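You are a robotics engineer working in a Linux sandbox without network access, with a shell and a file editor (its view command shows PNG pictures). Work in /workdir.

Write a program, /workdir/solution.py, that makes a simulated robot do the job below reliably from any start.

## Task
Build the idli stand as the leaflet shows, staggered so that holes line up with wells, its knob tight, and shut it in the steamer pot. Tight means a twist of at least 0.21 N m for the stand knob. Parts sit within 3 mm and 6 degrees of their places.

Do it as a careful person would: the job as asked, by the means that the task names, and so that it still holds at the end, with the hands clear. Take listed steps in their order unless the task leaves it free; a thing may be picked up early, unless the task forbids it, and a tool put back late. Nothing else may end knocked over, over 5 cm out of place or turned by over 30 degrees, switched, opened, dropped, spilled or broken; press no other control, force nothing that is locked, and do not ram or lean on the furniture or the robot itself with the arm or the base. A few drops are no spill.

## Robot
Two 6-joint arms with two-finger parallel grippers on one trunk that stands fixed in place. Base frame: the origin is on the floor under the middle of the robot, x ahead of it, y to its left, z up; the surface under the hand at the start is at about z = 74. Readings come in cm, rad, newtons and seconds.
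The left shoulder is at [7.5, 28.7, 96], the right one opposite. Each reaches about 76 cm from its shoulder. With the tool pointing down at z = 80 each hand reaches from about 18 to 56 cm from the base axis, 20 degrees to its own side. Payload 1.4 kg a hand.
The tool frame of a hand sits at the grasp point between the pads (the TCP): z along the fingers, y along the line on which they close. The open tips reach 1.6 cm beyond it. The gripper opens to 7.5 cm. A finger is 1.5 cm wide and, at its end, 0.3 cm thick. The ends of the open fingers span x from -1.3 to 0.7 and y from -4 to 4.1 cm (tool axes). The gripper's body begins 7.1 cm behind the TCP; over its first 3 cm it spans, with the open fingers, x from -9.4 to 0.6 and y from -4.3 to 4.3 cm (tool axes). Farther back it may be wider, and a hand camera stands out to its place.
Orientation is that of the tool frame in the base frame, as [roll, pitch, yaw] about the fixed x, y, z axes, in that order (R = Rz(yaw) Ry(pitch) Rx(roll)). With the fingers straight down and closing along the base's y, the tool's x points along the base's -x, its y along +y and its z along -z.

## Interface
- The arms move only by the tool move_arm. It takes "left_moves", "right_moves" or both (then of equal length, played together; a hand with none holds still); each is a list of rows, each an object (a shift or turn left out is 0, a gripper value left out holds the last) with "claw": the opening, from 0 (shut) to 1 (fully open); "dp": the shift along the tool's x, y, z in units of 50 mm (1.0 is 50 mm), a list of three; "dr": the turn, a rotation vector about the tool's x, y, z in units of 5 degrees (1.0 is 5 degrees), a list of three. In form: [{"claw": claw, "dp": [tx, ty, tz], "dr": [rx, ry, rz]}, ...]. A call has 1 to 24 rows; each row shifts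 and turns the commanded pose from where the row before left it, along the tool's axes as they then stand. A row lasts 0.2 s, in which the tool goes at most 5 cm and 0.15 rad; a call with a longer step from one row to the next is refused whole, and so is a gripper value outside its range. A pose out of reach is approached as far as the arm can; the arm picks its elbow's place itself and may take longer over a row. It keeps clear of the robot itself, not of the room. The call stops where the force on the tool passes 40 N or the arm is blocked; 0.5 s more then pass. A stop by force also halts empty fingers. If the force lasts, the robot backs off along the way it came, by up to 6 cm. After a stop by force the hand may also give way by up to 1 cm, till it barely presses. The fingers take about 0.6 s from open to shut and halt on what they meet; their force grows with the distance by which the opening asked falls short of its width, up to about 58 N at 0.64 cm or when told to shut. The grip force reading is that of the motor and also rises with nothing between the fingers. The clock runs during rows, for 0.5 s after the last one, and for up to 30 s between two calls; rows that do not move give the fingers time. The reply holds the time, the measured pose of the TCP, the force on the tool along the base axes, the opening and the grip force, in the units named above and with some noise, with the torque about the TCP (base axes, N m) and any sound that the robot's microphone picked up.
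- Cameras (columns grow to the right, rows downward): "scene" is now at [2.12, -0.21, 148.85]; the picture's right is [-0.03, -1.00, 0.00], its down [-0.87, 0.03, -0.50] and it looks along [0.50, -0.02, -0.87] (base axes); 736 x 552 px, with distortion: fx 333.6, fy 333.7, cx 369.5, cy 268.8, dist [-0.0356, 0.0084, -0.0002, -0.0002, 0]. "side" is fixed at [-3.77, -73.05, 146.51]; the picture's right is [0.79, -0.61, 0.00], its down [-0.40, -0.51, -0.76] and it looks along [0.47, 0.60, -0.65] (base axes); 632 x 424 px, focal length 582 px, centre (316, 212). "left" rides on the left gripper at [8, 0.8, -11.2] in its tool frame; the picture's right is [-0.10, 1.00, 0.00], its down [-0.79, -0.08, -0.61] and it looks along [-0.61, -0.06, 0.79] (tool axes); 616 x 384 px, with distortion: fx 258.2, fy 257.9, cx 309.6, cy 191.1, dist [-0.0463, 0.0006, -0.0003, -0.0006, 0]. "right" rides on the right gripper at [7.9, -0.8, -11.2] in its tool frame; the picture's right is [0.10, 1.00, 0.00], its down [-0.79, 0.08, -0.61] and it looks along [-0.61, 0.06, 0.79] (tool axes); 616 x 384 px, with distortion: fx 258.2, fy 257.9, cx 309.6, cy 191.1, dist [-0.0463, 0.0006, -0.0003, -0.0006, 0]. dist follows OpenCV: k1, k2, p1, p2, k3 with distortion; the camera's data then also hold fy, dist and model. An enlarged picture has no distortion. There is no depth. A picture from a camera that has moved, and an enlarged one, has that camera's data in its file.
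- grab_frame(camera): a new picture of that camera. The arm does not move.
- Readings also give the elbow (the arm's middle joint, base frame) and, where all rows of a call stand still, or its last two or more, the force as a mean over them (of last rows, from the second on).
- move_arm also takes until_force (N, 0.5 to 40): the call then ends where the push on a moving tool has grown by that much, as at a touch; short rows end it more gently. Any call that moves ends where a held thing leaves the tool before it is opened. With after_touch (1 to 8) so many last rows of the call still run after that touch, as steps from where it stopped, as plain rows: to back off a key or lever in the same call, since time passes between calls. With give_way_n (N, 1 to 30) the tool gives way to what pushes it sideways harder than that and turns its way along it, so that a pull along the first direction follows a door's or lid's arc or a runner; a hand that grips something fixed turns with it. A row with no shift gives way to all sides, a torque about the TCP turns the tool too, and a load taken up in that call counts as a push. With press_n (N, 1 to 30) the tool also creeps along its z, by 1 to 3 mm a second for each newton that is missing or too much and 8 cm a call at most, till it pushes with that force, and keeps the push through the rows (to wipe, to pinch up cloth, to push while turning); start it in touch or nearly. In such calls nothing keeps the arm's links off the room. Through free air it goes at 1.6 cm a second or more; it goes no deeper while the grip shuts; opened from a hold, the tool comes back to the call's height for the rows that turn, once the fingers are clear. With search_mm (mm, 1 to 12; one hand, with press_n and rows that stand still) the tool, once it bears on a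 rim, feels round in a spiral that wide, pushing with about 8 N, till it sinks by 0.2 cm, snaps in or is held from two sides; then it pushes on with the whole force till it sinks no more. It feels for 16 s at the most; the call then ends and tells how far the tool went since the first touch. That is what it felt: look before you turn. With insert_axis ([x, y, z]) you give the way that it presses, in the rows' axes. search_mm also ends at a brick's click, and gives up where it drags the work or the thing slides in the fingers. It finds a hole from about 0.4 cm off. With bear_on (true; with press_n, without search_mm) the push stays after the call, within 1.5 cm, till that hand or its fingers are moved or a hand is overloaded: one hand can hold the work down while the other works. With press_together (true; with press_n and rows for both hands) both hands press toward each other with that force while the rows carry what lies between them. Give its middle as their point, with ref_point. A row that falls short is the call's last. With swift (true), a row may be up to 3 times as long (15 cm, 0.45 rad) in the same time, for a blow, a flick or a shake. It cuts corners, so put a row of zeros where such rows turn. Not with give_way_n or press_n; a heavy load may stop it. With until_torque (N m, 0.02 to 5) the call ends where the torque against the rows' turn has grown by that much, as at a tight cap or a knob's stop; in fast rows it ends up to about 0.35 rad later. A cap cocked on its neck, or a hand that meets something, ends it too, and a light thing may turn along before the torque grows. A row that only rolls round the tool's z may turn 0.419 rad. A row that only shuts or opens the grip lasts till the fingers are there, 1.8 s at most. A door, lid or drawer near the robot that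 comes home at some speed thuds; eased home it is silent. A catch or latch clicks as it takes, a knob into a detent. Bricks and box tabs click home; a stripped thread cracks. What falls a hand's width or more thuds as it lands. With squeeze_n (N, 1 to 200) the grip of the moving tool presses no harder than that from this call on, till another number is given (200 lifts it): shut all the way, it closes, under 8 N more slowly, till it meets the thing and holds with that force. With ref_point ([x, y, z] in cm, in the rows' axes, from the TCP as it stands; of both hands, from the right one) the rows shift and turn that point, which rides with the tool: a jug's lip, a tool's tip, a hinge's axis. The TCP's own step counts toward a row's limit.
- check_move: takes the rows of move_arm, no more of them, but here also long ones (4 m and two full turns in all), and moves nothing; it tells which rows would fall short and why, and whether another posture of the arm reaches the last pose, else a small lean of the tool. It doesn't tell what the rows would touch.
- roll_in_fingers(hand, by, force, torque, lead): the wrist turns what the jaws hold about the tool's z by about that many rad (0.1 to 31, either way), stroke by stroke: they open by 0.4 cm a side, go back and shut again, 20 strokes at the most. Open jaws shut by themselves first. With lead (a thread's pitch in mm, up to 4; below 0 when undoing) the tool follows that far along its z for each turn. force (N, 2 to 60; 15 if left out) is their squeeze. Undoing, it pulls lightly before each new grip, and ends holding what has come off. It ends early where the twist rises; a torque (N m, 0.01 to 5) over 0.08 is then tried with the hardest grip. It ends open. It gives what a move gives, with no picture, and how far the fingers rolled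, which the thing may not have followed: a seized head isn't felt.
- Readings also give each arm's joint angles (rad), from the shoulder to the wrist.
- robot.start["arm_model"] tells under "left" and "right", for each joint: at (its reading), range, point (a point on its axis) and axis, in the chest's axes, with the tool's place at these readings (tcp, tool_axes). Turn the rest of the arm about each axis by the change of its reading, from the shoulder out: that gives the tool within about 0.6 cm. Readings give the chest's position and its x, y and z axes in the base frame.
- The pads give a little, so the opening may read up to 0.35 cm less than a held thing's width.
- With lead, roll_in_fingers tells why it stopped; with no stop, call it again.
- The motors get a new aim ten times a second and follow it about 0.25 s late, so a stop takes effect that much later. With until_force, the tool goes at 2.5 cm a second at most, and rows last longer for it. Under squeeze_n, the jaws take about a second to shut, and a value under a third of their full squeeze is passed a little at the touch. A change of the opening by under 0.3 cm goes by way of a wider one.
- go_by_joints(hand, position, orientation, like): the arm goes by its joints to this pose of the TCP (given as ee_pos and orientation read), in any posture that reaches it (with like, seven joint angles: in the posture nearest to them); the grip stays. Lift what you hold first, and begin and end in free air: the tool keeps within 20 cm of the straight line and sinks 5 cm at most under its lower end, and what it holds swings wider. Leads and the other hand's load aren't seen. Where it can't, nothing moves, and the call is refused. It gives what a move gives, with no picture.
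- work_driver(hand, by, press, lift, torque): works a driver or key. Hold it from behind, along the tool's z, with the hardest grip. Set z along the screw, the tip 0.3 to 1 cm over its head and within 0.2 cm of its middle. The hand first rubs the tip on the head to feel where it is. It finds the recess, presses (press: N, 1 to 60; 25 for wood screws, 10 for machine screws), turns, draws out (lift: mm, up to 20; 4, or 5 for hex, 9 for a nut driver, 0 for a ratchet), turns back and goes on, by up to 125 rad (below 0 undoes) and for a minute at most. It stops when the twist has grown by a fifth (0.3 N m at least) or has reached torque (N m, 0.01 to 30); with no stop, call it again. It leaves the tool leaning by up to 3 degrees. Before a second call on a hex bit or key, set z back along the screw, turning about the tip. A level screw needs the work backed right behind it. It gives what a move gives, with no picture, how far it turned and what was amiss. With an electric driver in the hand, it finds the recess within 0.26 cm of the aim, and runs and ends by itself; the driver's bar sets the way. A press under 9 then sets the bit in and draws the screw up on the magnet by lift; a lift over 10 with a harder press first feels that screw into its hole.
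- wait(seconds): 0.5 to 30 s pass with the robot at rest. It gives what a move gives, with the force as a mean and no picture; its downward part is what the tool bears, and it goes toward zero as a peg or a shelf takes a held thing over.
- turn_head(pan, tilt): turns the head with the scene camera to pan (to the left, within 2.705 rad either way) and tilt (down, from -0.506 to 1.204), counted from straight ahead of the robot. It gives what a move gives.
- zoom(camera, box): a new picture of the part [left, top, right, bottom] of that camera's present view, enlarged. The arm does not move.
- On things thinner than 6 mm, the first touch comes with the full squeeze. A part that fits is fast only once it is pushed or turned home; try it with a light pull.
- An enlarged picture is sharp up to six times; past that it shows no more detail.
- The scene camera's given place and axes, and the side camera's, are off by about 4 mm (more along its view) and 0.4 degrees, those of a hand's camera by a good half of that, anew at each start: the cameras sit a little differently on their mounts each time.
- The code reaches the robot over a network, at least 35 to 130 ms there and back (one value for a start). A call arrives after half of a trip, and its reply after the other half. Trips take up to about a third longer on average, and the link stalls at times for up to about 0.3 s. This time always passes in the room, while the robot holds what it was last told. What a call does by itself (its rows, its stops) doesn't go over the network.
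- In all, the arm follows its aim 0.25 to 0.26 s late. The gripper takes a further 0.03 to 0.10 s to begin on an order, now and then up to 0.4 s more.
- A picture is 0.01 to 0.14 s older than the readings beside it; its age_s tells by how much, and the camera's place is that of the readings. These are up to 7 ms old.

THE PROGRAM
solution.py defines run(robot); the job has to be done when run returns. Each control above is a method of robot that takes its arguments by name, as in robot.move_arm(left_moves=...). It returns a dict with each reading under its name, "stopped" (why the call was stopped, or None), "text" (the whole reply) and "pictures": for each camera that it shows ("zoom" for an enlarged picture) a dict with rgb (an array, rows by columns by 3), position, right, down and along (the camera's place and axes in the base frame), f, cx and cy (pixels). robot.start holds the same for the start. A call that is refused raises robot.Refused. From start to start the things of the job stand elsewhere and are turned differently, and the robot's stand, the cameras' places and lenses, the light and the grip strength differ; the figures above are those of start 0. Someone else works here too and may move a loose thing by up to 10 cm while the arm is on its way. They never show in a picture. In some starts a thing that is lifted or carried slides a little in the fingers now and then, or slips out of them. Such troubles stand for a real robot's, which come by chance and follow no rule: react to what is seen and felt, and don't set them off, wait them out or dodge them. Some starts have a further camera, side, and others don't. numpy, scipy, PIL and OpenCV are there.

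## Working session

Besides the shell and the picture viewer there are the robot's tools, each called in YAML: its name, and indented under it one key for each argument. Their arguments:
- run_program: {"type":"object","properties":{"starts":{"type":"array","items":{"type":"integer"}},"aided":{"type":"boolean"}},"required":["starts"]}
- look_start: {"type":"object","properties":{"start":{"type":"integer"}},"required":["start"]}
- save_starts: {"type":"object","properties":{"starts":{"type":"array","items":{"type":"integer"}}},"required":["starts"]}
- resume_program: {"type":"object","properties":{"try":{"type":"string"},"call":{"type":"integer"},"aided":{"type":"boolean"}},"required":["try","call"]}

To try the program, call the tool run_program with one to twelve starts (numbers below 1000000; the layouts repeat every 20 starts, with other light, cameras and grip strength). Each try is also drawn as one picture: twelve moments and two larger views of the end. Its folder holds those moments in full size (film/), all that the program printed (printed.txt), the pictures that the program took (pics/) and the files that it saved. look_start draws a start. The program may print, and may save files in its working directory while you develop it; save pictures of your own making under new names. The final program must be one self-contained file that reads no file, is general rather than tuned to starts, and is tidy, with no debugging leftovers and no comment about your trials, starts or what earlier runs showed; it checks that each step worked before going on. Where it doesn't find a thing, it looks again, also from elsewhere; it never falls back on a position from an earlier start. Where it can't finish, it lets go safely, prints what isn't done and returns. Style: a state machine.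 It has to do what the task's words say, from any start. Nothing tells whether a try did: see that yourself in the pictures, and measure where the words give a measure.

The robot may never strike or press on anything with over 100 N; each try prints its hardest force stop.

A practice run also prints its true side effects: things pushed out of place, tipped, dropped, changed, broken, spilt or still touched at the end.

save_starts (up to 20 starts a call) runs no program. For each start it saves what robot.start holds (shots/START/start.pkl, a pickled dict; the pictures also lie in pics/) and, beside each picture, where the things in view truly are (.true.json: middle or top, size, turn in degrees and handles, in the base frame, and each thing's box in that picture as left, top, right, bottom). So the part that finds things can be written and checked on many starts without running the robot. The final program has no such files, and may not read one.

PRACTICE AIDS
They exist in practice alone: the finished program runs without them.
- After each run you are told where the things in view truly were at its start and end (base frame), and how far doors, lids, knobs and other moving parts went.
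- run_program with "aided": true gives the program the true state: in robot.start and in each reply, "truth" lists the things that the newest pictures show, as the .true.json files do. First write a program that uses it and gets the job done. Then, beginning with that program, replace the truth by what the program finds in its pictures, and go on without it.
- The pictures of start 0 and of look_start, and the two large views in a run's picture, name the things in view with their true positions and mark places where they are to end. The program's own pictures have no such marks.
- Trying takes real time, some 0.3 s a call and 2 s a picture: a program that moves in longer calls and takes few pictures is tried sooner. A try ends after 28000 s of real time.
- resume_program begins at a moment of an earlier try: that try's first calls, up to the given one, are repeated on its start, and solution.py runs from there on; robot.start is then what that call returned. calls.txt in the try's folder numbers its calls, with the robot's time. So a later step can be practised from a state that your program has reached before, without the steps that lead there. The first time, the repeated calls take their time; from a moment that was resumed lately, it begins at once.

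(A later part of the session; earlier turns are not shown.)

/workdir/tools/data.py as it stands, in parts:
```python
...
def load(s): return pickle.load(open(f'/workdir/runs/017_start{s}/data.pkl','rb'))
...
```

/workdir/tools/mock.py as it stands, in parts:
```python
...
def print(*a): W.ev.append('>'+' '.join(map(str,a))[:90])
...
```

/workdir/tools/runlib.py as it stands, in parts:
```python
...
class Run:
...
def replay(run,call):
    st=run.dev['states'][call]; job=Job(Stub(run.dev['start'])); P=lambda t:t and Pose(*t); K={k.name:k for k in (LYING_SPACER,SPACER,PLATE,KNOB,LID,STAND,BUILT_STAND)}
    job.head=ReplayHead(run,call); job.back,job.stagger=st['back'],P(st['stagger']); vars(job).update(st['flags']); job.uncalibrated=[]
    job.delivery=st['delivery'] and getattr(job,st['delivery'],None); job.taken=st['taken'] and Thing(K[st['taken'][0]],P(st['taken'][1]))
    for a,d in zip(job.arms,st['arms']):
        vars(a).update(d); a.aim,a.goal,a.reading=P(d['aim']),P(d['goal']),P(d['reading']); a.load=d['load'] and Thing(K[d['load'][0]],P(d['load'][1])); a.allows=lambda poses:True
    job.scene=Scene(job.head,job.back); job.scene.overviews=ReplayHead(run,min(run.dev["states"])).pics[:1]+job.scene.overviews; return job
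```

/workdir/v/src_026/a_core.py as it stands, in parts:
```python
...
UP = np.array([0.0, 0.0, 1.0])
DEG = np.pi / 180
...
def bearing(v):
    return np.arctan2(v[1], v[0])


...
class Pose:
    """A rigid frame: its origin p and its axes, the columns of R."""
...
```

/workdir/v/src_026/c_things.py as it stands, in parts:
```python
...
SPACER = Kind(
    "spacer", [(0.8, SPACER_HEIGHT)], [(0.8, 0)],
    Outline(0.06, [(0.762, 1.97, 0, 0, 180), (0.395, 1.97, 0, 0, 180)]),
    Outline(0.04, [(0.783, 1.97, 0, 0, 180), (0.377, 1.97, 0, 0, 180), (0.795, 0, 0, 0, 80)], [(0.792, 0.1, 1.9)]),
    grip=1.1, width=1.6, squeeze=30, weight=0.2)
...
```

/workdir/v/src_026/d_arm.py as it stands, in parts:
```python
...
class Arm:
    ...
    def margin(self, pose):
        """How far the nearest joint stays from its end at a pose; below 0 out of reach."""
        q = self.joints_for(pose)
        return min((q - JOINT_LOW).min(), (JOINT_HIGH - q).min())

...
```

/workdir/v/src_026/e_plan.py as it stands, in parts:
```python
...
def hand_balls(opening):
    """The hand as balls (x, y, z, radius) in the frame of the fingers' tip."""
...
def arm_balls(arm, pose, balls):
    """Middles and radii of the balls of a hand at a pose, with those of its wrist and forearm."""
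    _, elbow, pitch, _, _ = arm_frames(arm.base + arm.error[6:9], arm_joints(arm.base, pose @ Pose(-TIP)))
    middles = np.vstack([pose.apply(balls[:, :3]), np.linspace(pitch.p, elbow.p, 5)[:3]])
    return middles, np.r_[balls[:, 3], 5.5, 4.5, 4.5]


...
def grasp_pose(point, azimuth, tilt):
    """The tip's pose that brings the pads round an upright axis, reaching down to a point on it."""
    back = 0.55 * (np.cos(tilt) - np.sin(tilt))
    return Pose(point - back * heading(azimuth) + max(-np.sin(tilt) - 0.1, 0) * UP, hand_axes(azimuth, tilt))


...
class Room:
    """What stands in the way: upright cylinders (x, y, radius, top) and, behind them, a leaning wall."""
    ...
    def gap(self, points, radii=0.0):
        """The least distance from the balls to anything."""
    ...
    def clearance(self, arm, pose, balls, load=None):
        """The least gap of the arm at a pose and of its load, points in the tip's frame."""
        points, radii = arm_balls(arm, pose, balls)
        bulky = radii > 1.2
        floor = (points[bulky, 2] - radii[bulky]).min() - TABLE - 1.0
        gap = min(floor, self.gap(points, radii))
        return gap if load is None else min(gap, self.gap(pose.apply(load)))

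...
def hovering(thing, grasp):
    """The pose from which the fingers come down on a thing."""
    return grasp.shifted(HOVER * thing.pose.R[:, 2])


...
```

```bash
cd /workdir && cat v/q2.py && cat tools/runlib.py | head -120 && cat tools/spy.py | head -120
```

```text
exec(open('/workdir/tools/runlib.py').read())
R=Run('026_start148'); print(list(R.dev['states']))
c=[c for c in R.dev['states'] if c>346][0]
j=replay(R,c); sc=j.scene; th=sc.spacers[0]; print(th.p,[(t.kind.name,t.p.round(1)) for t in sc.things])
O=sorted(grasps(th,j.arms,sc.room([th])),key=lambda o:o[0])
for cost,arm,g in O:
    room=sc.room([th]); b=hand_balls(SPACER.opening)
    print('%.1f'%cost,arm.side,stance(arm,g)*[1,1/DEG,1,1/DEG,1/DEG],'gap %.1f'%room.clearance(arm,g,b),'margin %.2f'%arm.margin(g), arm.joints_for(g))
exec(open('/workdir/tools/data.py').read())
import zlib,os
class Run:
    def __init__(s,name):
        s.d=f'/workdir/runs/{name}'; s.dev=pickle.loads(zlib.decompress(open(s.d+'/dev.pkl','rb').read())); s.fits=s.dev['fits']
        calls=[l.split() for l in open(s.d+'/calls.txt')]; pc=[int(c[0]) for c in calls if c[3] in('zoom','grab_frame')]
        files=sorted([f for f in os.listdir(s.d+'/pics') if f.endswith('.png') and not f.startswith('000')],key=lambda f:int(f.split('_')[0]))
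        s.n=(len(pc),len(files)); s.files=dict(zip(pc[-len(files):] if s.dev['states'] and 'resumed' in name else pc,files))
    def view(s,f):
        p=s.d+'/pics/'+s.files[f['call']]; j=json.load(open(p[:-3]+'json')); j['rgb']=cv2.imread(p)[...,::-1]
        return View(j,Pose(f['vp'],f['vR']))
    def at(s,call,tag=''): return [f for f in s.fits if f['call']==call and tag in f['tag']]
def fpose(f): return Pose(f['p'],f['R'])
def gpose(f): return Pose(f['gp'],f['gR'])
def show(run,call,k=1):
    F=run.at(call); v=run.view(F[0]); im=np.ascontiguousarray(np.clip(v.rgb,0,255).astype(np.uint8)); im=cv2.resize(im,None,fx=k,fy=k,interpolation=cv2.INTER_CUBIC); seen=set()
    for f in F:
        if f['tag'] in seen: continue
        seen.add(f['tag'])
        px=v.project(fpose(f).apply(HOLES)) if f['tag']=='holes' else eval(f['tag']).in_picture(v,fpose(f))[1]
        for x,y in px: cv2.circle(im,(int(round((x+.5)*k*8-4)),int(round((y+.5)*k*8-4))),12,(0,255,0) if len(seen)==1 else (255,0,0),-1,cv2.LINE_AA,3)
    return im[::-1,::-1] if v.pose.R[2,1]>0 else im
class ReplayHead:
    """serves the recorded head pictures of the survey that began at a call"""
    def __init__(s,run,call):
        st=run.dev['states'][call]; s.level=Pose(*st['level']); s.pics=[]; c=call+1
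        while c in run.files and c<call+30:
            p=run.d+'/pics/'+run.files[c]; j=json.load(open(p[:-3]+'json')); j['rgb']=cv2.imread(p)[...,::-1]; s.pics.append(View(j,s.level@picture_pose(j))); c+=1
        s.lens=View(run.dev['start']['pictures']['scene'],Pose(*st['lens'])); s.k=0; s.asked=0
    def look(s,point=None,radius=None):
        s.k+=1; s.asked+=1
        if s.k<=4: return s.pics[s.k-1]
        ok=[v for v in s.pics if v.pose.p[2]>140 and v.inside(v.project(point),.8*min(radius*v.scale(point),270))]
        return max(ok,key=lambda v:v.focal[0]) if ok else s.pics[0]
class Stub:
    def __init__(s,start): s.start=start
def replay(run,call):
    st=run.dev['states'][call]; job=Job(Stub(run.dev['start'])); P=lambda t:t and Pose(*t); K={k.name:k for k in (LYING_SPACER,SPACER,PLATE,KNOB,LID,STAND,BUILT_STAND)}
    job.head=ReplayHead(run,call); job.back,job.stagger=st['back'],P(st['stagger']); vars(job).update(st['flags']); job.uncalibrated=[]
    job.delivery=st['delivery'] and getattr(job,st['delivery'],None); job.taken=st['taken'] and Thing(K[st['taken'][0]],P(st['taken'][1]))
    for a,d in zip(job.arms,st['arms']):
        vars(a).update(d); a.aim,a.goal,a.reading=P(d['aim']),P(d['goal']),P(d['reading']); a.load=d['load'] and Thing(K[d['load'][0]],P(d['load'][1])); a.allows=lambda poses:True
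    job.scene=Scene(job.head,job.back); job.scene.overviews=ReplayHead(run,min(run.dev["states"])).pics[:1]+job.scene.overviews; return job


# ======================= dev logging
import builtins, pickle
np.set_printoptions(precision=2, suppress=True, linewidth=220)
_log = open('log.txt', 'w'); _T0 = time.time(); FITS = []; STATES = {}
LIMIT = globals().get('LIMIT', 1500)
def log(*a): builtins.print(*a, file=_log, flush=True)
class Halt(BaseException): pass
class Spy:
    def __init__(s, robot, n=0):
        s.r = robot; s.start = robot.start; s.Refused = robot.Refused; s.n = n; s.t = robot.start['time']; s.truth = robot.start.get('truth') or []; s.pic = 0
    def __getattr__(s, name):
        def call(**kw):
            s.n += 1
            try: r = getattr(s.r, name)(**kw)
            except s.Refused as e: log('  REFUSED', s.n, name, e); raise
            s.t = r.get('time') or s.t
            if r.get('pictures'): s.pic = s.n
            if r.get('pictures') and 'truth' in r: s.truth = r['truth']
            extra = [l for l in r['text'].split('\n') if l and not l.startswith(('left_', 'right_', 'left joints', 'right joints', 'chest', 'head', 'time', 'stops so far'))]
            if name not in ('zoom', 'grab_frame') and (r.get('stopped') or extra) and 'every row is in reach' not in r['text']: log('  !', s.n, name, r.get('stopped'), extra)
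            if s.t > LIMIT: raise Halt
            return r
        return call
TN = {'lying spacer': 'spacer sleeve', 'spacer': 'spacer sleeve', 'plate': 'idli plate', 'knob': 'stand knob', 'lid': 'steamer lid', 'pot': 'steamer pot', 'stand': 'idli stand', 'built stand': 'stand knob'}
def err(kind, pose):
    T = [t for t in SPY.truth if t['name'] == TN.get(kind.name)]
    if not T: return ''
    f = lambda t: np.r_[t['centre'][:2], t['foot_top_z'][1] - (HUB_HEIGHT if kind is PLATE else kind.body[-1][1])]
    t = min(T, key=lambda t: np.linalg.norm(f(t) - pose.p))
    return 'ERR %s%s tilt %s' % (pose.p - f(t), ' yaw %.0f' % (wrap(pose.yaw - (t['yaw'] + 30) * DEG, PLATE_PERIOD) / DEG) if kind is PLATE else '', t.get('tilt'))
def ps(pose): return '%s yaw %.0f lean %.1f' % (pose.p, pose.yaw / DEG, pose.lean / DEG)
def st(arm, pose=None): return stance(arm, pose or arm.goal) * [1, 1 / DEG, 1, 1 / DEG, 1 / DEG]
def wrapm(cls, name, before=None, after=None):
    f = getattr(cls, name)
    def g(*a, **k):
        if before: before(*a, **k)
        r = f(*a, **k)
        if after: after(r, *a, **k)
        return r
    g.__name__ = name; setattr(cls, name, g)
VERBOSE = [False]
def keep(tag, view, guess, sigma, reach, r):
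    FITS.append(dict(tag=tag, call=getattr(view, 'call', 0), vp=view.pose.p, vR=view.pose.R, gp=guess.p, gR=guess.R, sigma=sigma, reach=reach, p=r[0].p, R=r[0].R, share=r[1]))
    if VERBOSE[0]: log('      fit', tag, 'pic', getattr(view, 'call', 0), 'moved', r[0].p - guess.p, 'lean %.1f yaw %.0f' % (r[0].lean / DEG, r[0].yaw / DEG), 'share %.2f' % r[1])
wrapm(View, '__init__', after=lambda r, v, *a: setattr(v, 'call', SPY.pic))
ONAME = {id(ROD): 'ROD', id(ROD_TIP): 'ROD_TIP', id(ROD_IN_HUB): 'ROD_IN_HUB', id(THREADED_SPACER): 'THREADED_SPACER', id(BARE_SEAT): 'BARE_SEAT'}
for _k in 'SPACER LYING_SPACER PLATE KNOB LID POT STAND'.split():
    ONAME.setdefault(id(globals()[_k].outline), _k + '.outline'); ONAME.setdefault(id(globals()[_k].handle), _k + '.handle')
    if globals()[_k] in NEAR_RIM: ONAME[id(NEAR_RIM[globals()[_k]])] = 'NEAR_RIM[%s]' % _k
wrapm(Outline, 'fit', after=lambda r, o, *a: keep(ONAME.get(id(o), '?'), *a, r))
def save_state(job):
    pp = lambda p: p and (p.p, p.R)
    STATES[SPY.n] = dict(level=pp(job.head.level), lens=pp(job.head.lens.pose), back=job.back, stagger=pp(job.stagger),
        flags={k: v for k, v in vars(job).items() if isinstance(v, (bool, int, float, np.bool_)) and k != 'back'}, taken=job.taken and (job.taken.kind.name, pp(job.taken.pose)), delivery=job.delivery and job.delivery.__name__,
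        arms=[dict(error=a.error, aim=pp(a.aim), goal=pp(a.goal), trim=a.trim, weight=a.weight, parked=a.parked, reading=pp(a.reading), opening=a.opening, load=a.load and (a.load.kind.name, pp(a.load.pose))) for a in job.arms])
def enter(name):
    def f(job, *a):
        VERBOSE[0] = name not in ('look', 'begin', 'search')
        log('== %s call %d t %.0f real %.0f cpu %.0f' % (name, SPY.n, SPY.t, time.time() - _T0, time.process_time()), *a)
        if name == 'pick': log('   ', job.plan[0].kind.name, job.plan[0].p, job.plan[1].side, st(job.plan[1], job.plan[2]), '->', job.delivery.__name__)
    return f
for _n in 'begin calibrate look search pick thread restagger draw_near put_in_pot cover set_aside reach_knob screw tighten recover give_up finish'.split(): wrapm(Job, _n, before=enter(_n))
def scene_start(sc, *a):
    if JOB[0] and not JOB[0].uncalibrated: save_state(JOB[0]); log('    state at call', SPY.n)
def scene_log(r, sc, *a):
    log('    scene tiers', sc.tiers, 'top_spacer', sc.top_spacer, 'covered', sc.covered, 'plates', len(sc.plates), 'spacers', len(sc.spacers), 'knob', bool(sc.knob))
    seen = []
    for t in [t for t in (sc.stand, sc.top_plate, sc.top_knob, sc.pot, sc.lid, sc.knob) if t] + sc.spacers + sc.plates:
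        key = (t.kind.name, *np.round(t.p * 2))
        if not any(k[0] == key[0] and np.abs(np.subtract(k[1:], key[1:])).max() <= 1 for k in LAST) or t is sc.top_plate: log('      ', t.kind.name, ps(t.pose))
        seen.append(key)
    LAST[:] = seen
LAST = []; JOB = [None]
wrapm(Scene, '__init__', before=scene_start); wrapm(Scene, 'gather', after=scene_log)
wrapm(Job, 'sight', after=lambda r, j, arm, t: log('    sight', t.kind.name, r.p, 'off', r.p - t.p, err(t.kind, r)))
wrapm(Job, 'track', after=lambda r, j, arm, v: log('    track', r, ps(arm.load_pose), err(arm.load.kind, arm.load_pose)))
wrapm(Job, 'find_rod', after=lambda r, j, arm: log('    rod', r, 'off', r - j.scene.stand.p - ROD_TOP * UP, st(arm), err(STAND, Pose(r - ROD_TOP * UP))))
wrapm(Job, 'line_up', after=lambda r, j, arm, *a: log('    lined', arm.load_pose.p - r.p))
wrapm(Job, 'slip_on', after=lambda r, j, arm, at: log('    slip_on', r, arm.load_pose.p - at.p))
wrapm(Arm, 'take_readings', after=lambda r, a, reply: setattr(a, 'force', np.array(reply[a.side + '_force'])))
wrapm(Arm, 'bear', after=lambda r, a, w: log('    bear %.1f' % w, SPY.n, lagtxt(a)))
wrapm(Arm, 'release', after=lambda r, a, w: log('    release', SPY.n, 'opening %.2f' % a.opening, lagtxt(a)))
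lagtxt = lambda a: '%s lag %s F %s T %s' % (a.pose.p, a.lag / [1, 1, 1, DEG, DEG, DEG], a.force, a.torque)
wrapm(Arm, 'settle', after=lambda r, a, *k: log('    settle', SPY.n, lagtxt(a), 'trim', a.trim[:3]))
wrapm(Arm, 'slide', after=lambda r, a, *k, **kw: log('    slide', SPY.n, lagtxt(a)))
wrapm(Arm, 'turn_about', after=lambda r, a, p, ang, *k, **kw: log('    turn %.0f' % (ang / DEG), SPY.n, lagtxt(a)))
wrapm(Arm, 'grip', after=lambda r, a, *k, **kw: log('    grip', SPY.n, 'opening %.2f' % a.opening, lagtxt(a)))
wrapm(Arm, 'calibrate', after=lambda r, a, s: log('    cal', a.side, r, a.error / np.r_[[DEG] * 6, [1] * 6, [DEG] * 7] if len(s) > 5 else ''))
def resume(job, s):
    P = lambda t: t and Pose(*t); K = {k.name: k for k in (LYING_SPACER, SPACER, PLATE, KNOB, LID, STAND, BUILT_STAND)}
    job.head.level, job.head.lens.pose, job.back, job.stagger = P(s['level']), P(s['lens']), s['back'], P(s['stagger'])
    vars(job).update(s['flags']); job.uncalibrated = []; job.delivery = s['delivery'] and getattr(job, s['delivery']); job.taken = s['taken'] and Thing(K[s['taken'][0]], P(s['taken'][1]))
    for a, d in zip(job.arms, s['arms']):
        vars(a).update(d); a.aim, a.goal, a.reading = P(d['aim']), P(d['goal']), P(d['reading']); a.load = d['load'] and Thing(K[d['load'][0]], P(d['load'][1]))
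    Job.begin = lambda self: self.look
    job.scene = type('Before', (), dict(overviews=[]))
def made(r, job, robot):
    JOB[0] = job
    if 'RESUME' in globals(): resume(job, RESUME)
wrapm(Job, '__init__', after=made)
_run = run
def run(robot):
    global SPY
    SPY = Spy(robot, globals().get('CALL', 0))
    if 'RESUME' in globals(): SPY.start = START
    try: _run(SPY)
    except Halt: builtins.print('dev halt')
    except Exception:
        import traceback; log(traceback.format_exc()); builtins.print('CRASH', traceback.format_exc()[-400:])
    finally:
        log('END call %d t %.0f real %.0f cpu %.0f' % (SPY.n, SPY.t, time.time() - _T0, time.process_time()))
        s0 = dict(SPY.start, pictures={k: dict(p, rgb=np.zeros_like(p['rgb'])) for k, p in SPY.start['pictures'].items()})
        import zlib
        open('dev.pkl', 'wb').write(zlib.compress(pickle.dumps(dict(fits=FITS, states=STATES, start=s0))))
wrapm(Scene, 'find_fallen', after=lambda r, sc: log('    fallen?', [(t.kind.name, ps(t.pose)) for t in sc.plates + [sc.lid] if t and t.pose.lean > 5 * DEG]) if any(t and t.pose.lean > 5 * DEG for t in sc.plates + [sc.lid]) else None)
```

```bash
cd /workdir && grep -n -i "body\|fall short" runs/026_start148/log.txt | cut -c1-420 | head -20; echo; grep -n -i "body" runs/025_start121/log.txt | cut -c1-420 | head
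```

```text
338:  ! 340 check_move None ["right hand would fall short: row 15 (row 15: the arm would meet the robot's body; short by 0.3 cm and 0.0 rad; no clear posture reaches the last pose from here; it does with the tool turned by [-0.105, 0.122, 0.209] rad about the base axes)"]
345:  ! 346 move_arm None ["left hand out of reach, approached as far as the arm can: row 1 (row 1: the arm would meet the robot's body; short by 0.5 cm and 0.0 rad)"]
354:  ! 362 check_move None ["right hand would fall short: row 15 (row 15: the arm would meet the robot's body; short by 0.3 cm and 0.0 rad; no clear posture reaches the last pose from here; it does with the tool turned by [-0.105, 0.122, 0.209] rad about the base axes)"]
355:  ! 363 check_move None ["left hand would fall short: row 15 (row 15: the arm would meet the robot's body; short by 0.8 cm and 0.0 rad; no clear posture reaches the last pose from here; it does with the tool turned by [0.105, 0.157, -0.192] rad about the base axes)"]
356:  ! 364 check_move None ["right hand would fall short: row 16 (row 16: the arm would meet the robot's body; short by 1.5 cm and 0.0 rad; no clear posture reaches the last pose from here; it does with the tool turned by [-0.157, 0.105, 0.175] rad about the base axes)"]
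357:  ! 365 check_move None ["left hand would fall short: row 15 (row 15: the arm would meet the robot's body; short by 0.8 cm and 0.0 rad; no clear posture reaches the last pose from here; it does with the tool turned by [0.105, 0.157, -0.192] rad about the base axes)"]
358:  ! 366 check_move None ["right hand would fall short: row 15 (row 15: the arm would meet the robot's body; short by 0.3 cm and 0.0 rad; no clear posture reaches the last pose from here; it does with the tool turned by [-0.105, 0.122, 0.209] rad about the base axes)"]
359:  ! 367 check_move None ["right hand would fall short: row 16 (row 16: the arm would meet the robot's body; short by 1.5 cm and 0.0 rad; no clear posture reaches the last pose from here; it does with the tool turned by [-0.157, 0.105, 0.175] rad about the base axes)"]
388:  ! 408 check_move None ["left hand would fall short: row 15 (row 15: the arm would meet the robot's body; short by 0.8 cm and 0.0 rad; no clear posture reaches the last pose from here; it does with the tool turned by [0.105, 0.157, -0.192] rad about the base axes)"]
389:  ! 409 check_move None ["right hand would fall short: row 15 (row 15: the arm would meet the robot's body; short by 3.2 cm and 0.0 rad; no clear posture reaches the last pose from here; it does with the tool turned by [-0.105, 0.122, 0.209] rad about the base axes)"]
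390:  ! 410 check_move None ["right hand would fall short: row 16 (row 16: the arm would meet the robot's body; short by 3.0 cm and 0.0 rad; no clear posture reaches the last pose from here; it does with the tool turned by [-0.157, 0.105, 0.175] rad about the base axes)"]
391:  ! 411 check_move None ["left hand would fall short: row 15 (row 15: the arm would meet the robot's body; short by 0.8 cm and 0.0 rad; no clear posture reaches the last pose from here; it does with the tool turned by [0.105, 0.157, -0.192] rad about the base axes)"]
392:  ! 412 check_move None ["right hand would fall short: row 15 (row 15: the arm would meet the robot's body; short by 3.2 cm and 0.0 rad; no clear posture reaches the last pose from here; it does with the tool turned by [-0.105, 0.122, 0.209] rad about the base axes)"]
393:  ! 413 check_move None ["right hand would fall short: row 16 (row 16: the arm would meet the robot's body; short by 3.0 cm and 0.0 rad; no clear posture reaches the last pose from here; it does with the tool turned by [-0.157, 0.105, 0.175] rad about the base axes)"]
424:  ! 474 check_move None ["right hand would fall short: row 15 (row 15: the arm would meet the robot's body; short by 3.0 cm and 0.0 rad; no clear posture reaches the last pose from here; it does with the tool turned by [-0.105, 0.122, 0.209] rad about the base axes)"]
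425:  ! 475 check_move None ["left hand would fall short: row 15 (row 15: the arm would meet the robot's body; short by 0.8 cm and 0.0 rad; no clear posture reaches the last pose from here; it does with the tool turned by [0.105, 0.157, -0.192] rad about the base axes)"]
426:  ! 476 check_move None ["right hand would fall short: row 16 (row 16: the arm would meet the robot's body; short by 2.7 cm and 0.0 rad; no clear posture reaches the last pose from here; it does with the tool turned by [-0.157, 0.105, 0.175] rad about the base axes)"]
427:  ! 477 check_move None ["right hand would fall short: row 15 (row 15: the arm would meet the robot's body; short by 3.0 cm and 0.0 rad; no clear posture reaches the last pose from here; it does with the tool turned by [-0.105, 0.122, 0.209] rad about the base axes)"]
428:  ! 478 check_move None ["left hand would fall short: row 15 (row 15: the arm would meet the robot's body; short by 0.8 cm and 0.0 rad; no clear posture reaches the last pose from here; it does with the tool turned by [0.105, 0.157, -0.192] rad about the base axes)"]
429:  ! 479 check_move None ["right hand would fall short: row 16 (row 16: the arm would meet the robot's body; short by 2.7 cm and 0.0 rad; no clear posture reaches the last pose from here; it does with the tool turned by [-0.157, 0.105, 0.175] rad about the base axes)"]

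449:  ! 450 move_arm None ["left hand out of reach, approached as far as the arm can: row 1 (row 1: the arm would meet the robot's body; short by 0.5 cm and 0.0 rad)"]
458:  ! 467 check_move None ["left hand would fall short: row 18, 19 (row 18: the arm would meet the robot's body; short by 1.3 cm and 0.0 rad; no clear posture reaches the last pose from here; it does with the tool turned by [-0.175, 0.122, -0.14] rad about the base axes)"]
```

```bash
cd /workdir && python3 v/q2.py; grep -n "^==\|scene\|^    [a-z ]* \[.*->" runs/026_start148/log.txt | cut -c1-160 | sed -n 1,90p
```

```text
[66, 102, 129, 169, 222, 263, 297, 329, 351, 377, 394, 463, 529]
[20.14 -8.48 74.19] [('pot', array([ 45. , -31.9,  74. ])), ('lid', array([ 28.7, -45.5,  73.9])), ('stand', array([39.2, -7.1, 74. ])), ('plate', array([39.2, -7.1, 84.2])), ('knob', array([27.8, -1.7, 74.2])), ('plate', array([26.6, 30.4, 75.4])), ('spacer', array([20.1, -8.5, 74.2])), ('pot handle', array([ 39.7, -23.7,  74. ])), ('pot handle', array([ 36.9, -26.4,  74. ])), ('pot handle', array([ 50.4, -40.1,  74. ])), ('pot handle', array([ 53.2, -37.4,  74. ]))]
1.3 right [25.75 56.75 75.29 74.94 47.04] gap 0.8 margin 0.37 [ 0.59  0.38  2.47  0.38 -0.89 -1.69]
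1.4 left [ 41.01 -69.86  75.29 -59.97  47.02] gap 0.7 margin 0.78 [-1.    0.62  2.    0.2   0.75  1.05]
4.1 right [25.74 56.54 75.29 90.15 40.04] gap 0.3 margin 0.18 [ 0.69  0.41  2.34  0.58 -0.74 -1.88]
1:== begin call 0 t 0 real 0 cpu 1
2:    scene tiers 0 top_spacer False covered False plates 4 spacers 4 knob True
15:    scene tiers 0 top_spacer False covered False plates 4 spacers 4 knob True
16:== calibrate call 33 t 10 real 72 cpu 5
25:== calibrate call 49 t 46 real 123 cpu 7
34:== look call 66 t 80 real 174 cpu 10
36:    scene tiers 0 top_spacer False covered False plates 4 spacers 4 knob True
37:== pick call 81 t 80 real 205 cpu 12
38:    spacer [50.08 -9.83 74.2 ] right [48.49 24.58 75.3  -0.   47.03] -> thread
47:== thread call 87 t 96 real 217 cpu 12
71:== look call 101 t 113 real 253 cpu 13
73:    scene tiers 0 top_spacer True covered False plates 4 spacers 3 knob True
74:== pick call 117 t 117 real 300 cpu 16
75:    plate [44.34 12.02 75.4 ] left [ 42.38 -25.14  75.8  -14.99  46.84] -> thread
84:== thread call 124 t 134 real 318 cpu 17
87:== recover call 126 t 138 real 326 cpu 17 the plate has slipped out of the fingers
90:== look call 127 t 139 real 327 cpu 17
92:    scene tiers 0 top_spacer True covered False plates 4 spacers 3 knob True
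93:== pick call 144 t 144 real 368 cpu 20
94:    plate [44.38 12.14 75.4 ] left [ 42.36 -24.99  75.8  -29.98  46.91] -> thread
103:== thread call 151 t 161 real 384 cpu 20
139:== look call 168 t 182 real 429 cpu 22
141:    scene tiers 1 top_spacer False covered False plates 3 spacers 3 knob True
143:== pick call 183 t 187 real 465 cpu 25
144:    spacer [ 23.44 -14.15  74.2 ] left [ 47.5  -68.46  75.3  -14.99  47.  ] -> thread
153:== thread call 189 t 204 real 478 cpu 25
213:== look call 221 t 232 real 545 cpu 26
215:    scene tiers 1 top_spacer True covered False plates 3 spacers 2 knob True
217:== pick call 236 t 237 real 579 cpu 30
218:    plate [44.63 30.14 75.38] left [38.56  0.17 75.78 15.03 39.99] -> thread
227:== thread call 242 t 252 real 592 cpu 30
264:== look call 261 t 276 real 644 cpu 31
266:    scene tiers 2 top_spacer False covered False plates 2 spacers 2 knob True
268:== pick call 276 t 284 real 679 cpu 33
269:    spacer [ 25.4  -30.93  74.2 ] right [19.38 -3.24 75.3  75.46 32.99] -> thread
278:== thread call 282 t 300 real 696 cpu 34
302:== look call 296 t 317 real 730 cpu 34
304:    scene tiers 2 top_spacer True covered False plates 2 spacers 1 knob True
306:== pick call 309 t 322 real 763 cpu 37
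307:    plate [26.25 12.32 75.38] right [46.53 64.42 75.78  0.   16.12] -> thread
316:== thread call 316 t 339 real 777 cpu 37
334:== look call 328 t 355 real 808 cpu 38
336:    scene tiers 3 top_spacer False covered False plates 1 spacers 1 knob True
339:== pick call 341 t 360 real 843 cpu 40
340:    spacer [20.14 -8.48 74.19] left [ 41.01 -69.86  75.29 -59.97  47.02] -> thread
346:== recover call 346 t 377 real 861 cpu 40 the left arm was stopped: out of reach
350:== look call 348 t 379 real 863 cpu 40
352:    scene tiers 3 top_spacer False covered False plates 1 spacers 1 knob True
360:== pick call 368 t 390 real 906 cpu 45
361:    lid [ 28.67 -45.53  73.88] right [ 27.05 -34.22  79.89 -15.2    5.59] -> set_aside
370:== look call 375 t 405 real 920 cpu 45
373:    scene tiers 3 top_spacer False covered False plates 1 spacers 1 knob True
375:== set_aside call 386 t 409 real 949 cpu 46
383:== look call 393 t 420 real 967 cpu 46
385:    scene tiers 3 top_spacer False covered False plates 1 spacers 1 knob True
394:== search call 413 t 423 real 1009 cpu 50
395:    scene tiers 3 top_spacer False covered False plates 1 spacers 1 knob True
397:    scene tiers 3 top_spacer False covered False plates 1 spacers 1 knob True
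399:    scene tiers 3 top_spacer False covered False plates 1 spacers 1 knob True
401:    scene tiers 3 top_spacer False covered False plates 1 spacers 1 knob True
403:    scene tiers 3 top_spacer False covered False plates 1 spacers 1 knob True
405:    scene tiers 3 top_spacer False covered False plates 1 spacers 1 knob True
407:    scene tiers 3 top_spacer False covered False plates 1 spacers 1 knob True
409:    scene tiers 3 top_spacer False covered False plates 1 spacers 1 knob True
411:    scene tiers 3 top_spacer False covered False plates 1 spacers 1 knob True
413:    scene tiers 3 top_spacer False covered False plates 1 spacers 1 knob True
415:    scene tiers 3 top_spacer False covered False plates 1 spacers 1 knob True
417:    scene tiers 3 top_spacer False covered False plates 1 spacers 1 knob True
419:== recover call 463 t 487 real 1122 cpu 55 the next part can't be found or reached
420:== look call 463 t 487 real 1122 cpu 55
422:    scene tiers 3 top_spacer False covered False plates 1 spacers 1 knob True
430:== search call 479 t 487 real 1153 cpu 59
431:    scene tiers 3 top_spacer False covered False plates 1 spacers 1 knob True
433:    scene tiers 3 top_spacer False covered False plates 1 spacers 1 knob True
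435:    scene tiers 3 top_spacer False covered False plates 1 spacers 1 knob True
437:    scene tiers 3 top_spacer False covered False plates 1 spacers 1 knob True
439:    scene tiers 3 top_spacer False covered False plates 1 spacers 1 knob True
441:    scene tiers 3 top_spacer False covered False plates 1 spacers 1 knob True
443:    scene tiers 3 top_spacer False covered False plates 1 spacers 1 knob True
445:    scene tiers 3 top_spacer False covered False plates 1 spacers 1 knob True
447:    scene tiers 3 top_spacer False covered False plates 1 spacers 1 knob True
449:    scene tiers 3 top_spacer False covered False plates 1 spacers 1 knob True
451:    scene tiers 3 top_spacer False covered False plates 1 spacers 1 knob True
453:    scene tiers 3 top_spacer False covered False plates 1 spacers 1 knob True
455:== recover call 529 t 549 real 1279 cpu 63 the next part can't be found or reached
456:== look call 529 t 549 real 1279 cpu 63
458:    scene tiers 3 top_spacer False covered False plates 1 spacers 1 knob True
466:== search call 545 t 549 real 1306 cpu 66
467:    scene tiers 3 top_spacer False covered False plates 1 spacers 1 knob True
469:    scene tiers 3 top_spacer False covered False plates 1 spacers 1 knob True
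```

```bash
cd /workdir && ls runs/026_start148 runs/026_start148/film; cat src/a_core.py | sed -n 1,163p
```

```text
runs/026_start148:
calls.txt
dev.pkl
film
film.png
log.txt
pics
printed.txt
solution.py

runs/026_start148/film:
00_0s.png
01_22s.png
02_57s.png
03_85s.png
04_107s.png
05_135s.png
06_198s.png
07_250s.png
08_314s.png
09_389s.png
10_540s.png
11_611s.png
"""Builds an idli stand as its leaflet shows and shuts it in the steamer pot.

Lengths are in cm and angles in rad. The world frame is the robot's base frame as the head
camera sees it, levelled on the plates that lie on the tray.
"""
import contextlib
import itertools
import time

import cv2
import numpy as np
from scipy.optimize import least_squares
from scipy.spatial import cKDTree
from scipy.spatial.transform import Rotation

UP = np.array([0.0, 0.0, 1.0])
DEG = np.pi / 180
TABLE = 74.0
TRAY_FLOOR = 0.4


class Trouble(Exception):
    """A step did not work; the state machine looks again and may try it anew."""


# ---------------------------------------------------------------- geometry

def rot_x(a):
    c, s = np.cos(a), np.sin(a)
    return np.array([[1.0, 0, 0], [0, c, -s], [0, s, c]])


def rot_y(a):
    c, s = np.cos(a), np.sin(a)
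    return np.array([[c, 0, s], [0, 1.0, 0], [-s, 0, c]])


def rot_z(a):
    c, s = np.cos(a), np.sin(a)
    return np.array([[c, -s, 0], [s, c, 0], [0, 0, 1.0]])


def from_rotvec(v):
    return cv2.Rodrigues(np.asarray(v, float))[0]


def to_rotvec(m):
    return Rotation.from_matrix(m).as_rotvec()


def wrap(a, period=2 * np.pi):
    return (a + period / 2) % period - period / 2


def flat(v):
    """Length of the level part of a vector."""
    v = np.asarray(v)
    return np.hypot(v[..., 0], v[..., 1])


def bearing(v):
    return np.arctan2(v[1], v[0])


def heading(a):
    return np.array([np.cos(a), np.sin(a), 0.0])


def ring(radius, z, count=12):
    angles = np.arange(count) * 2 * np.pi / count
    return np.column_stack([radius * np.cos(angles), radius * np.sin(angles), np.full(count, float(z))])


class Pose:
    """A rigid frame: its origin p and its axes, the columns of R."""

    def __init__(self, p, R=None):
        self.p = np.array(p, float)
        self.R = np.eye(3) if R is None else np.array(R, float)

    def __matmul__(self, other):
        return Pose(self.p + self.R @ other.p, self.R @ other.R)

    def inverse(self):
        return Pose(-self.R.T @ self.p, self.R.T)

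    def apply(self, points):
        return np.asarray(points, float) @ self.R.T + self.p

    def local(self, points):
        return (np.asarray(points, float) - self.p) @ self.R

    def shifted(self, by):
        return Pose(self.p + by, self.R)

    def nudged(self, twist):
        """Shifted by twist[:3] and turned about its origin by twist[3:], along the world's axes."""
        return Pose(self.p + twist[:3], from_rotvec(twist[3:]) @ self.R)

    def twist_from(self, other):
        return np.r_[self.p - other.p, to_rotvec(self.R @ other.R.T)]

    @property
    def yaw(self):
        return np.arctan2(self.R[1, 0] - self.R[0, 1], self.R[0, 0] + self.R[1, 1])

    @property
    def lean(self):
        return np.arccos(np.clip(self.R[2, 2], -1, 1))


def yawed(degrees):
    return [Pose(np.zeros(3), rot_z(angle * DEG)) for angle in degrees]


def leaning(radius, most, toward):
    """Poses of a disc that stands on its rim, leaning up to an angle every way that shows its face toward a direction."""
    poses = [Pose(radius * np.sin(lean) * UP, from_rotvec(lean * heading(direction)))
             for lean in np.arange(9 * DEG, most, 9 * DEG) for direction in np.arange(0, 360, 24) * DEG]
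    return [pose for pose in poses if pose.R[:, 2] @ toward > 0.27 * np.linalg.norm(toward)]


def hand_axes(azimuth, tilt):
    """Tool axes with the fingers closing level and leaning from straight down toward an azimuth."""
    return rot_z(azimuth) @ rot_y(np.pi - tilt)


# ---------------------------------------------------------------- kinematics

UPPER_ARM = 26.4
FOREARM = np.array([-6.0, 0.0, 24.5])
WRIST_LINK = 7.4
WRIST_TO_TCP = np.array([4.41, 0.0, 16.63])
JOINT_LOW = np.array([-2.58, -1.535, 0.45, -1.535, -1.535, -2.059])
JOINT_HIGH = np.array([2.58, 2.059, 3.054, 1.535, 1.535, 2.059])


def arm_frames(base, q):
    """Frames of the shoulder, the elbow, the two wrist joints and the TCP."""
    shoulder = Pose(base + 2.0 * heading(q[0]), rot_z(q[0]) @ rot_y(q[1]))
    elbow = Pose(shoulder.p + UPPER_ARM * shoulder.R[:, 2], shoulder.R @ rot_y(q[2]))
    pitch = Pose(elbow.apply(FOREARM), elbow.R @ rot_y(q[3]))
    wrist = Pose(pitch.p + WRIST_LINK * pitch.R[:, 2], pitch.R @ rot_x(q[4]) @ rot_z(q[5]))
    return shoulder, elbow, pitch, wrist, Pose(wrist.apply(WRIST_TO_TCP), wrist.R)


def arm_joints(base, tcp):
    """Joint angles for a pose of the TCP; out of reach the arm comes out stretched."""
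    wrist = tcp.apply(-WRIST_TO_TCP) - base
    swing = bearing(wrist)
    m = rot_z(-swing) @ tcp.R
    pitch = np.arctan2(m[0, 2], m[2, 2]) % (2 * np.pi)
    out = flat(wrist) - 2.0 - WRIST_LINK * np.sin(pitch)
    up = wrist[2] - WRIST_LINK * np.cos(pitch)
    fore = np.hypot(FOREARM[0], FOREARM[2])
    cos_bend = (out ** 2 + up ** 2 - UPPER_ARM ** 2 - fore ** 2) / (2 * UPPER_ARM * fore)
    bend = np.arccos(np.clip(cos_bend, -1, 1))
    lift = np.arctan2(out, up) - np.arctan2(fore * np.sin(bend), UPPER_ARM + fore * np.cos(bend))
    elbow = bend - np.arctan2(FOREARM[0], FOREARM[2])
    return np.array([swing, lift, elbow, pitch - lift - elbow,
                     -np.arcsin(np.clip(m[1, 2], -1, 1)), np.arctan2(m[1, 0], m[1, 1])])
```

View /workdir/runs/026_start148/film/09_389s.png

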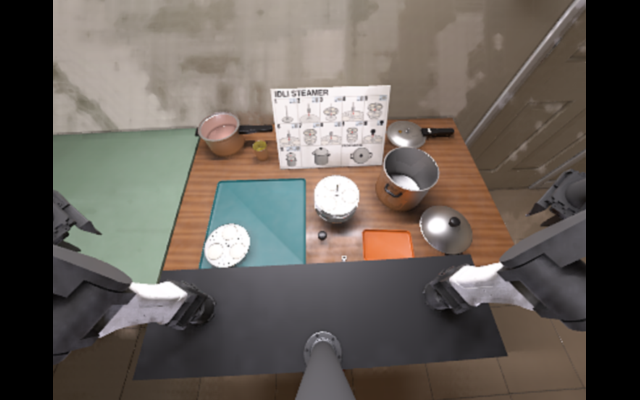

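```bash
cd /workdir && cat > v/q3.py <<'E'
exec(open('/workdir/tools/runlib.py').read())
R=Run('026_start148')
j=replay(R,329); sc=j.scene; th=sc.spacers[0]; b=hand_balls(SPACER.opening)
room=sc.room([th]); 
for arm in j.arms:
    print(arm.side)
    for sw in np.arange(-120,121,15):
        row=[]
        for t in (-14,-4,6,16,25,33,40,47,55,63):
            g=Pose(th.p)@grasp_pose(SPACER.grip*UP,bearing(th.p-arm.base)+sw*DEG,t*DEG)
            m=min(arm.margin(g),arm.margin(hovering(th,g)))
            P,r=arm_balls(arm,g,b)
            pl=Room([],100).gap(P,r); ot=room.clearance(arm,g,b)
            row.append('   --    ' if m<0.06 else '%4.1f/%4.1f'%(pl,ot))
        print('%4d'%sw,' '.join(row))
E
python3 v/q3.py
```

```text
left
-120 -8.4/-8.4 -6.8/-6.8 -5.4/-5.4    --        --        --        --        --        --        --    
-105 -8.4/-8.4 -6.8/-6.8 -5.3/-5.3 -3.4/-3.4 -1.5/-2.4 -0.0/-4.3    --        --        --        --    
 -90 -8.4/-8.4 -6.8/-6.8 -5.4/-5.4 -3.8/-3.8 -2.1/-2.4 -0.6/-3.1  0.7/-3.5  2.1/-3.7  2.3/-3.8    --    
 -75 -8.0/-8.0 -6.8/-6.8 -5.4/-5.4 -3.9/-3.9 -2.4/-2.4 -1.0/-1.0  0.2/ 0.1  1.4/ 0.1  2.0/-0.6  2.0/-2.8
 -60 -6.8/-6.8 -5.9/-5.9 -4.8/-4.8 -3.5/-3.5 -2.3/-2.3 -1.2/-1.2 -0.3/-0.3  0.7/ 0.7  1.8/-0.6  1.8/-2.8
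 -45 -5.0/-5.0 -4.3/-4.3 -3.6/-3.6 -2.8/-2.8 -2.0/-2.0 -1.3/-1.3 -0.7/-0.7 -0.0/-0.0  0.7/-0.6  1.4/-2.8
 -30 -2.7/-2.7 -2.4/-2.4 -2.1/-2.1 -1.8/-1.8 -1.5/-1.5 -1.2/-1.2 -0.9/-0.9 -0.7/-0.7 -0.4/-0.6 -1.8/-2.8
 -15 -0.7/-0.7 -0.8/-0.8 -1.0/-1.0 -1.1/-1.1 -1.2/-1.2 -1.4/-1.4 -1.5/-1.5 -1.5/-1.5 -1.9/-1.9 -4.1/-4.1
   0 -0.2/-0.2 -1.2/-1.2 -1.9/-1.9 -2.6/-2.6 -3.1/-3.1 -3.5/-3.5 -3.7/-3.7 -3.8/-3.8 -4.6/-4.6 -5.6/-5.6
  15 -1.3/-1.3 -2.8/-2.8 -4.2/-4.2 -5.3/-5.3 -6.2/-6.2 -6.7/-6.7 -7.1/-7.1 -7.4/-7.4 -7.5/-7.5 -7.5/-7.5
  30 -1.7/-1.7 -2.8/-2.8 -4.2/-4.2 -6.0/-6.0 -7.9/-7.9 -9.5/-9.5 -10.0/-10.0 -10.3/-10.3 -10.5/-10.5 -10.4/-10.4
  45 -1.7/-1.7 -2.8/-2.8 -4.2/-4.2 -6.0/-6.0 -7.9/-7.9 -9.8/-9.8 -11.6/-11.6 -12.5/-12.5 -12.7/-12.7 -12.6/-12.6
  60 -1.7/-1.7 -2.8/-2.8 -4.2/-4.2 -6.0/-6.0 -7.9/-7.9 -9.8/-9.8 -11.6/-11.6 -13.4/-13.4 -13.9/-13.9 -13.8/-13.8
  75 -1.7/-1.7 -2.8/-2.8 -4.2/-4.2 -6.0/-6.0 -7.9/-7.9 -9.8/-9.8 -11.6/-11.6 -13.4/-13.4 -14.0/-14.0 -14.0/-14.0
  90 -1.7/-1.7 -2.8/-2.8 -4.2/-4.2 -6.0/-6.0 -7.9/-7.9 -9.8/-9.8 -11.6/-11.6    --        --        --    
 105 -1.7/-1.7 -2.8/-2.8 -4.2/-4.2 -6.0/-6.0    --        --        --        --        --        --    
 120    --        --        --        --        --        --        --        --        --        --    
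right
-120 -0.7/-0.7 -1.9/-1.9    --        --        --        --        --        --        --        --    
-105 -1.6/-1.6 -2.8/-2.8 -4.2/-4.2 -6.0/-6.0    --        --        --        --        --        --    
 -90 -1.7/-1.7 -2.8/-2.8 -4.2/-4.2 -6.0/-6.0 -7.9/-7.9 -9.8/-9.8    --        --        --        --    
 -75 -1.7/-1.7 -2.8/-2.8 -4.2/-4.2 -6.0/-6.0 -7.9/-7.9 -9.8/-9.8 -11.6/-11.6 -13.1/-13.1    --        --    
 -60 -1.7/-1.7 -2.8/-2.8 -4.2/-4.2 -6.0/-6.0 -7.9/-7.9 -9.8/-9.8 -11.6/-11.6 -13.4/-13.4 -14.1/-14.1 -14.0/-14.0
 -45 -1.7/-1.7 -2.8/-2.8 -4.2/-4.2 -6.0/-6.0 -7.9/-7.9 -9.8/-9.8 -11.6/-11.6 -13.4/-13.4 -13.8/-13.8 -13.7/-13.7
 -30 -1.7/-1.7 -2.8/-2.8 -4.2/-4.2 -6.0/-6.0 -7.9/-7.9 -9.8/-9.8 -11.6/-11.6 -12.2/-12.2    --        --    
 -15 -1.7/-1.7 -2.8/-2.8 -4.2/-4.2 -6.0/-6.0 -7.9/-7.9 -9.2/-9.2 -9.7/-9.7    --        --        --    
   0 -1.2/-1.2 -2.7/-2.7 -3.9/-3.9 -5.0/-5.0 -5.8/-5.8 -6.4/-6.4 -6.7/-6.7    --        --        --    
  15 -0.1/-0.1 -0.9/-0.9 -1.6/-1.6 -2.2/-2.2 -2.7/-2.7 -3.0/-3.0 -3.2/-3.2    --        --        --    
  30 -0.8/-0.8 -0.9/-0.9 -1.0/-1.0 -1.1/-1.1 -1.1/-1.1 -1.2/-1.2 -1.3/-1.3 -1.3/-1.3    --        --    
  45 -3.0/-3.0 -2.7/-2.7 -2.3/-2.3 -1.9/-1.9 -1.6/-1.6 -1.2/-1.2 -0.9/-0.9 -0.6/-0.6 -0.2/-0.6  0.1/-2.8
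  60 -5.2/-5.2 -4.6/-4.6 -3.8/-3.8 -2.9/-2.9 -2.1/-2.1 -1.3/-1.3 -0.6/-0.6  0.1/ 0.1  0.8/-0.6  1.6/-2.8
  75 -7.0/-7.0 -6.0/-6.0 -4.9/-4.9 -3.6/-3.6 -2.4/-2.4 -1.2/-1.2 -0.2/-0.2  0.8/ 0.8  1.8/-0.6    --    
  90 -8.1/-8.1 -6.8/-6.8 -5.4/-5.4 -3.9/-3.9 -2.3/-2.3 -0.9/-0.9  0.3/ 0.3    --        --        --    
 105 -8.4/-8.4 -6.8/-6.8 -5.4/-5.4 -3.8/-3.8 -2.0/-2.0    --        --        --        --        --    
 120 -8.4/-8.4 -6.8/-6.8 -5.2/-5.2    --        --        --        --        --        --        --    
```

```bash
cd /workdir && grep -n "^       spacer\|^       knob" runs/026_start148/log.txt | head -20; python3 - <<'E'
import json,glob
xs=[]
for n in range(20):
    T=json.load(open(glob.glob(f'/workdir/shots/{n}/pics/*scene*.true.json')[0])) if glob.glob(f'/workdir/shots/{n}/pics/*scene*.true.json') else json.load(open(glob.glob(f'/workdir/shots/{n}/**/*scene*true.json',recursive=True)[0]))
    T=T if isinstance(T,list) else T.get('things',T)
    print(n,[(t['name'][:6],*[round(v,1) for v in t['centre'][:2]]) for t in T if t['name'] in('spacer sleeve','stand knob') and t['centre'][0]<26])
E
grep -h "spacer \[2[0-2]\.\|knob \[2[0-2]\.\|spacer \[ 2[0-2]\.\|knob \[ 2[0-2]\.\|spacer \[ *1[0-9]\." runs/0{1[6-9],2}*/log.txt | grep -- '->' | cut -c1-120
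```

```text
6:       knob [27.59 -2.11 74.2 ] yaw -0 lean 0.0
7:       spacer [ 49.82 -10.21  74.2 ] yaw 0 lean 0.0
8:       spacer [19.93 -8.88 74.19] yaw -0 lean 0.0
9:       spacer [ 23.24 -14.56  74.2 ] yaw -0 lean 0.0
10:       spacer [ 25.23 -31.37  74.2 ] yaw 0 lean 0.0
0 []
1 [('spacer', 23.2, -13.9), ('stand ', 21.2, -31.0)]
2 [('spacer', 24.0, -8.5), ('spacer', 25.9, -19.0)]
3 []
4 [('stand ', 23.4, -8.9)]
5 []
6 []
7 []
8 [('spacer', 19.8, -8.4), ('spacer', 23.1, -14.1), ('spacer', 24.9, -30.8)]
9 [('spacer', 24.0, -2.0)]
10 []
11 [('spacer', 25.4, -9.9), ('spacer', 24.6, -5.4)]
12 []
13 []
14 []
15 [('spacer', 19.7, -9.4), ('stand ', 22.8, -15.6)]
16 []
17 []
18 []
19 []
    knob [ 21.28 -30.89  74.19] left [ 62.82 -75.91  75.89 -29.99  46.99] -> thread
    knob [ 21.16 -30.46  74.2 ] right [ 14.99  -4.15  76.04  77.46 -14.  ] -> dropper
    spacer [20.11 -9.02 74.19] left [ 41.51 -70.16  75.29 -74.96  47.02] -> thread
    knob [ 21.44 -30.71  74.2 ] left [ 62.67 -75.75  75.9  -14.99  46.99] -> thread
    knob [ 21.44 -30.71  74.2 ] right [ 15.45  -1.66  75.9  -90.99  24.99] -> thread
    spacer [20.14 -8.48 74.19] left [ 41.01 -69.86  75.29 -59.97  47.02] -> thread
    spacer [19.68 -9.43 74.19] left [ 41.75 -70.94  75.29 -74.96  47.02] -> thread
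    knob [ 22.64 -15.56  74.2 ] left [ 48.53 -69.99  75.9  -29.98  47.01] -> thread
```

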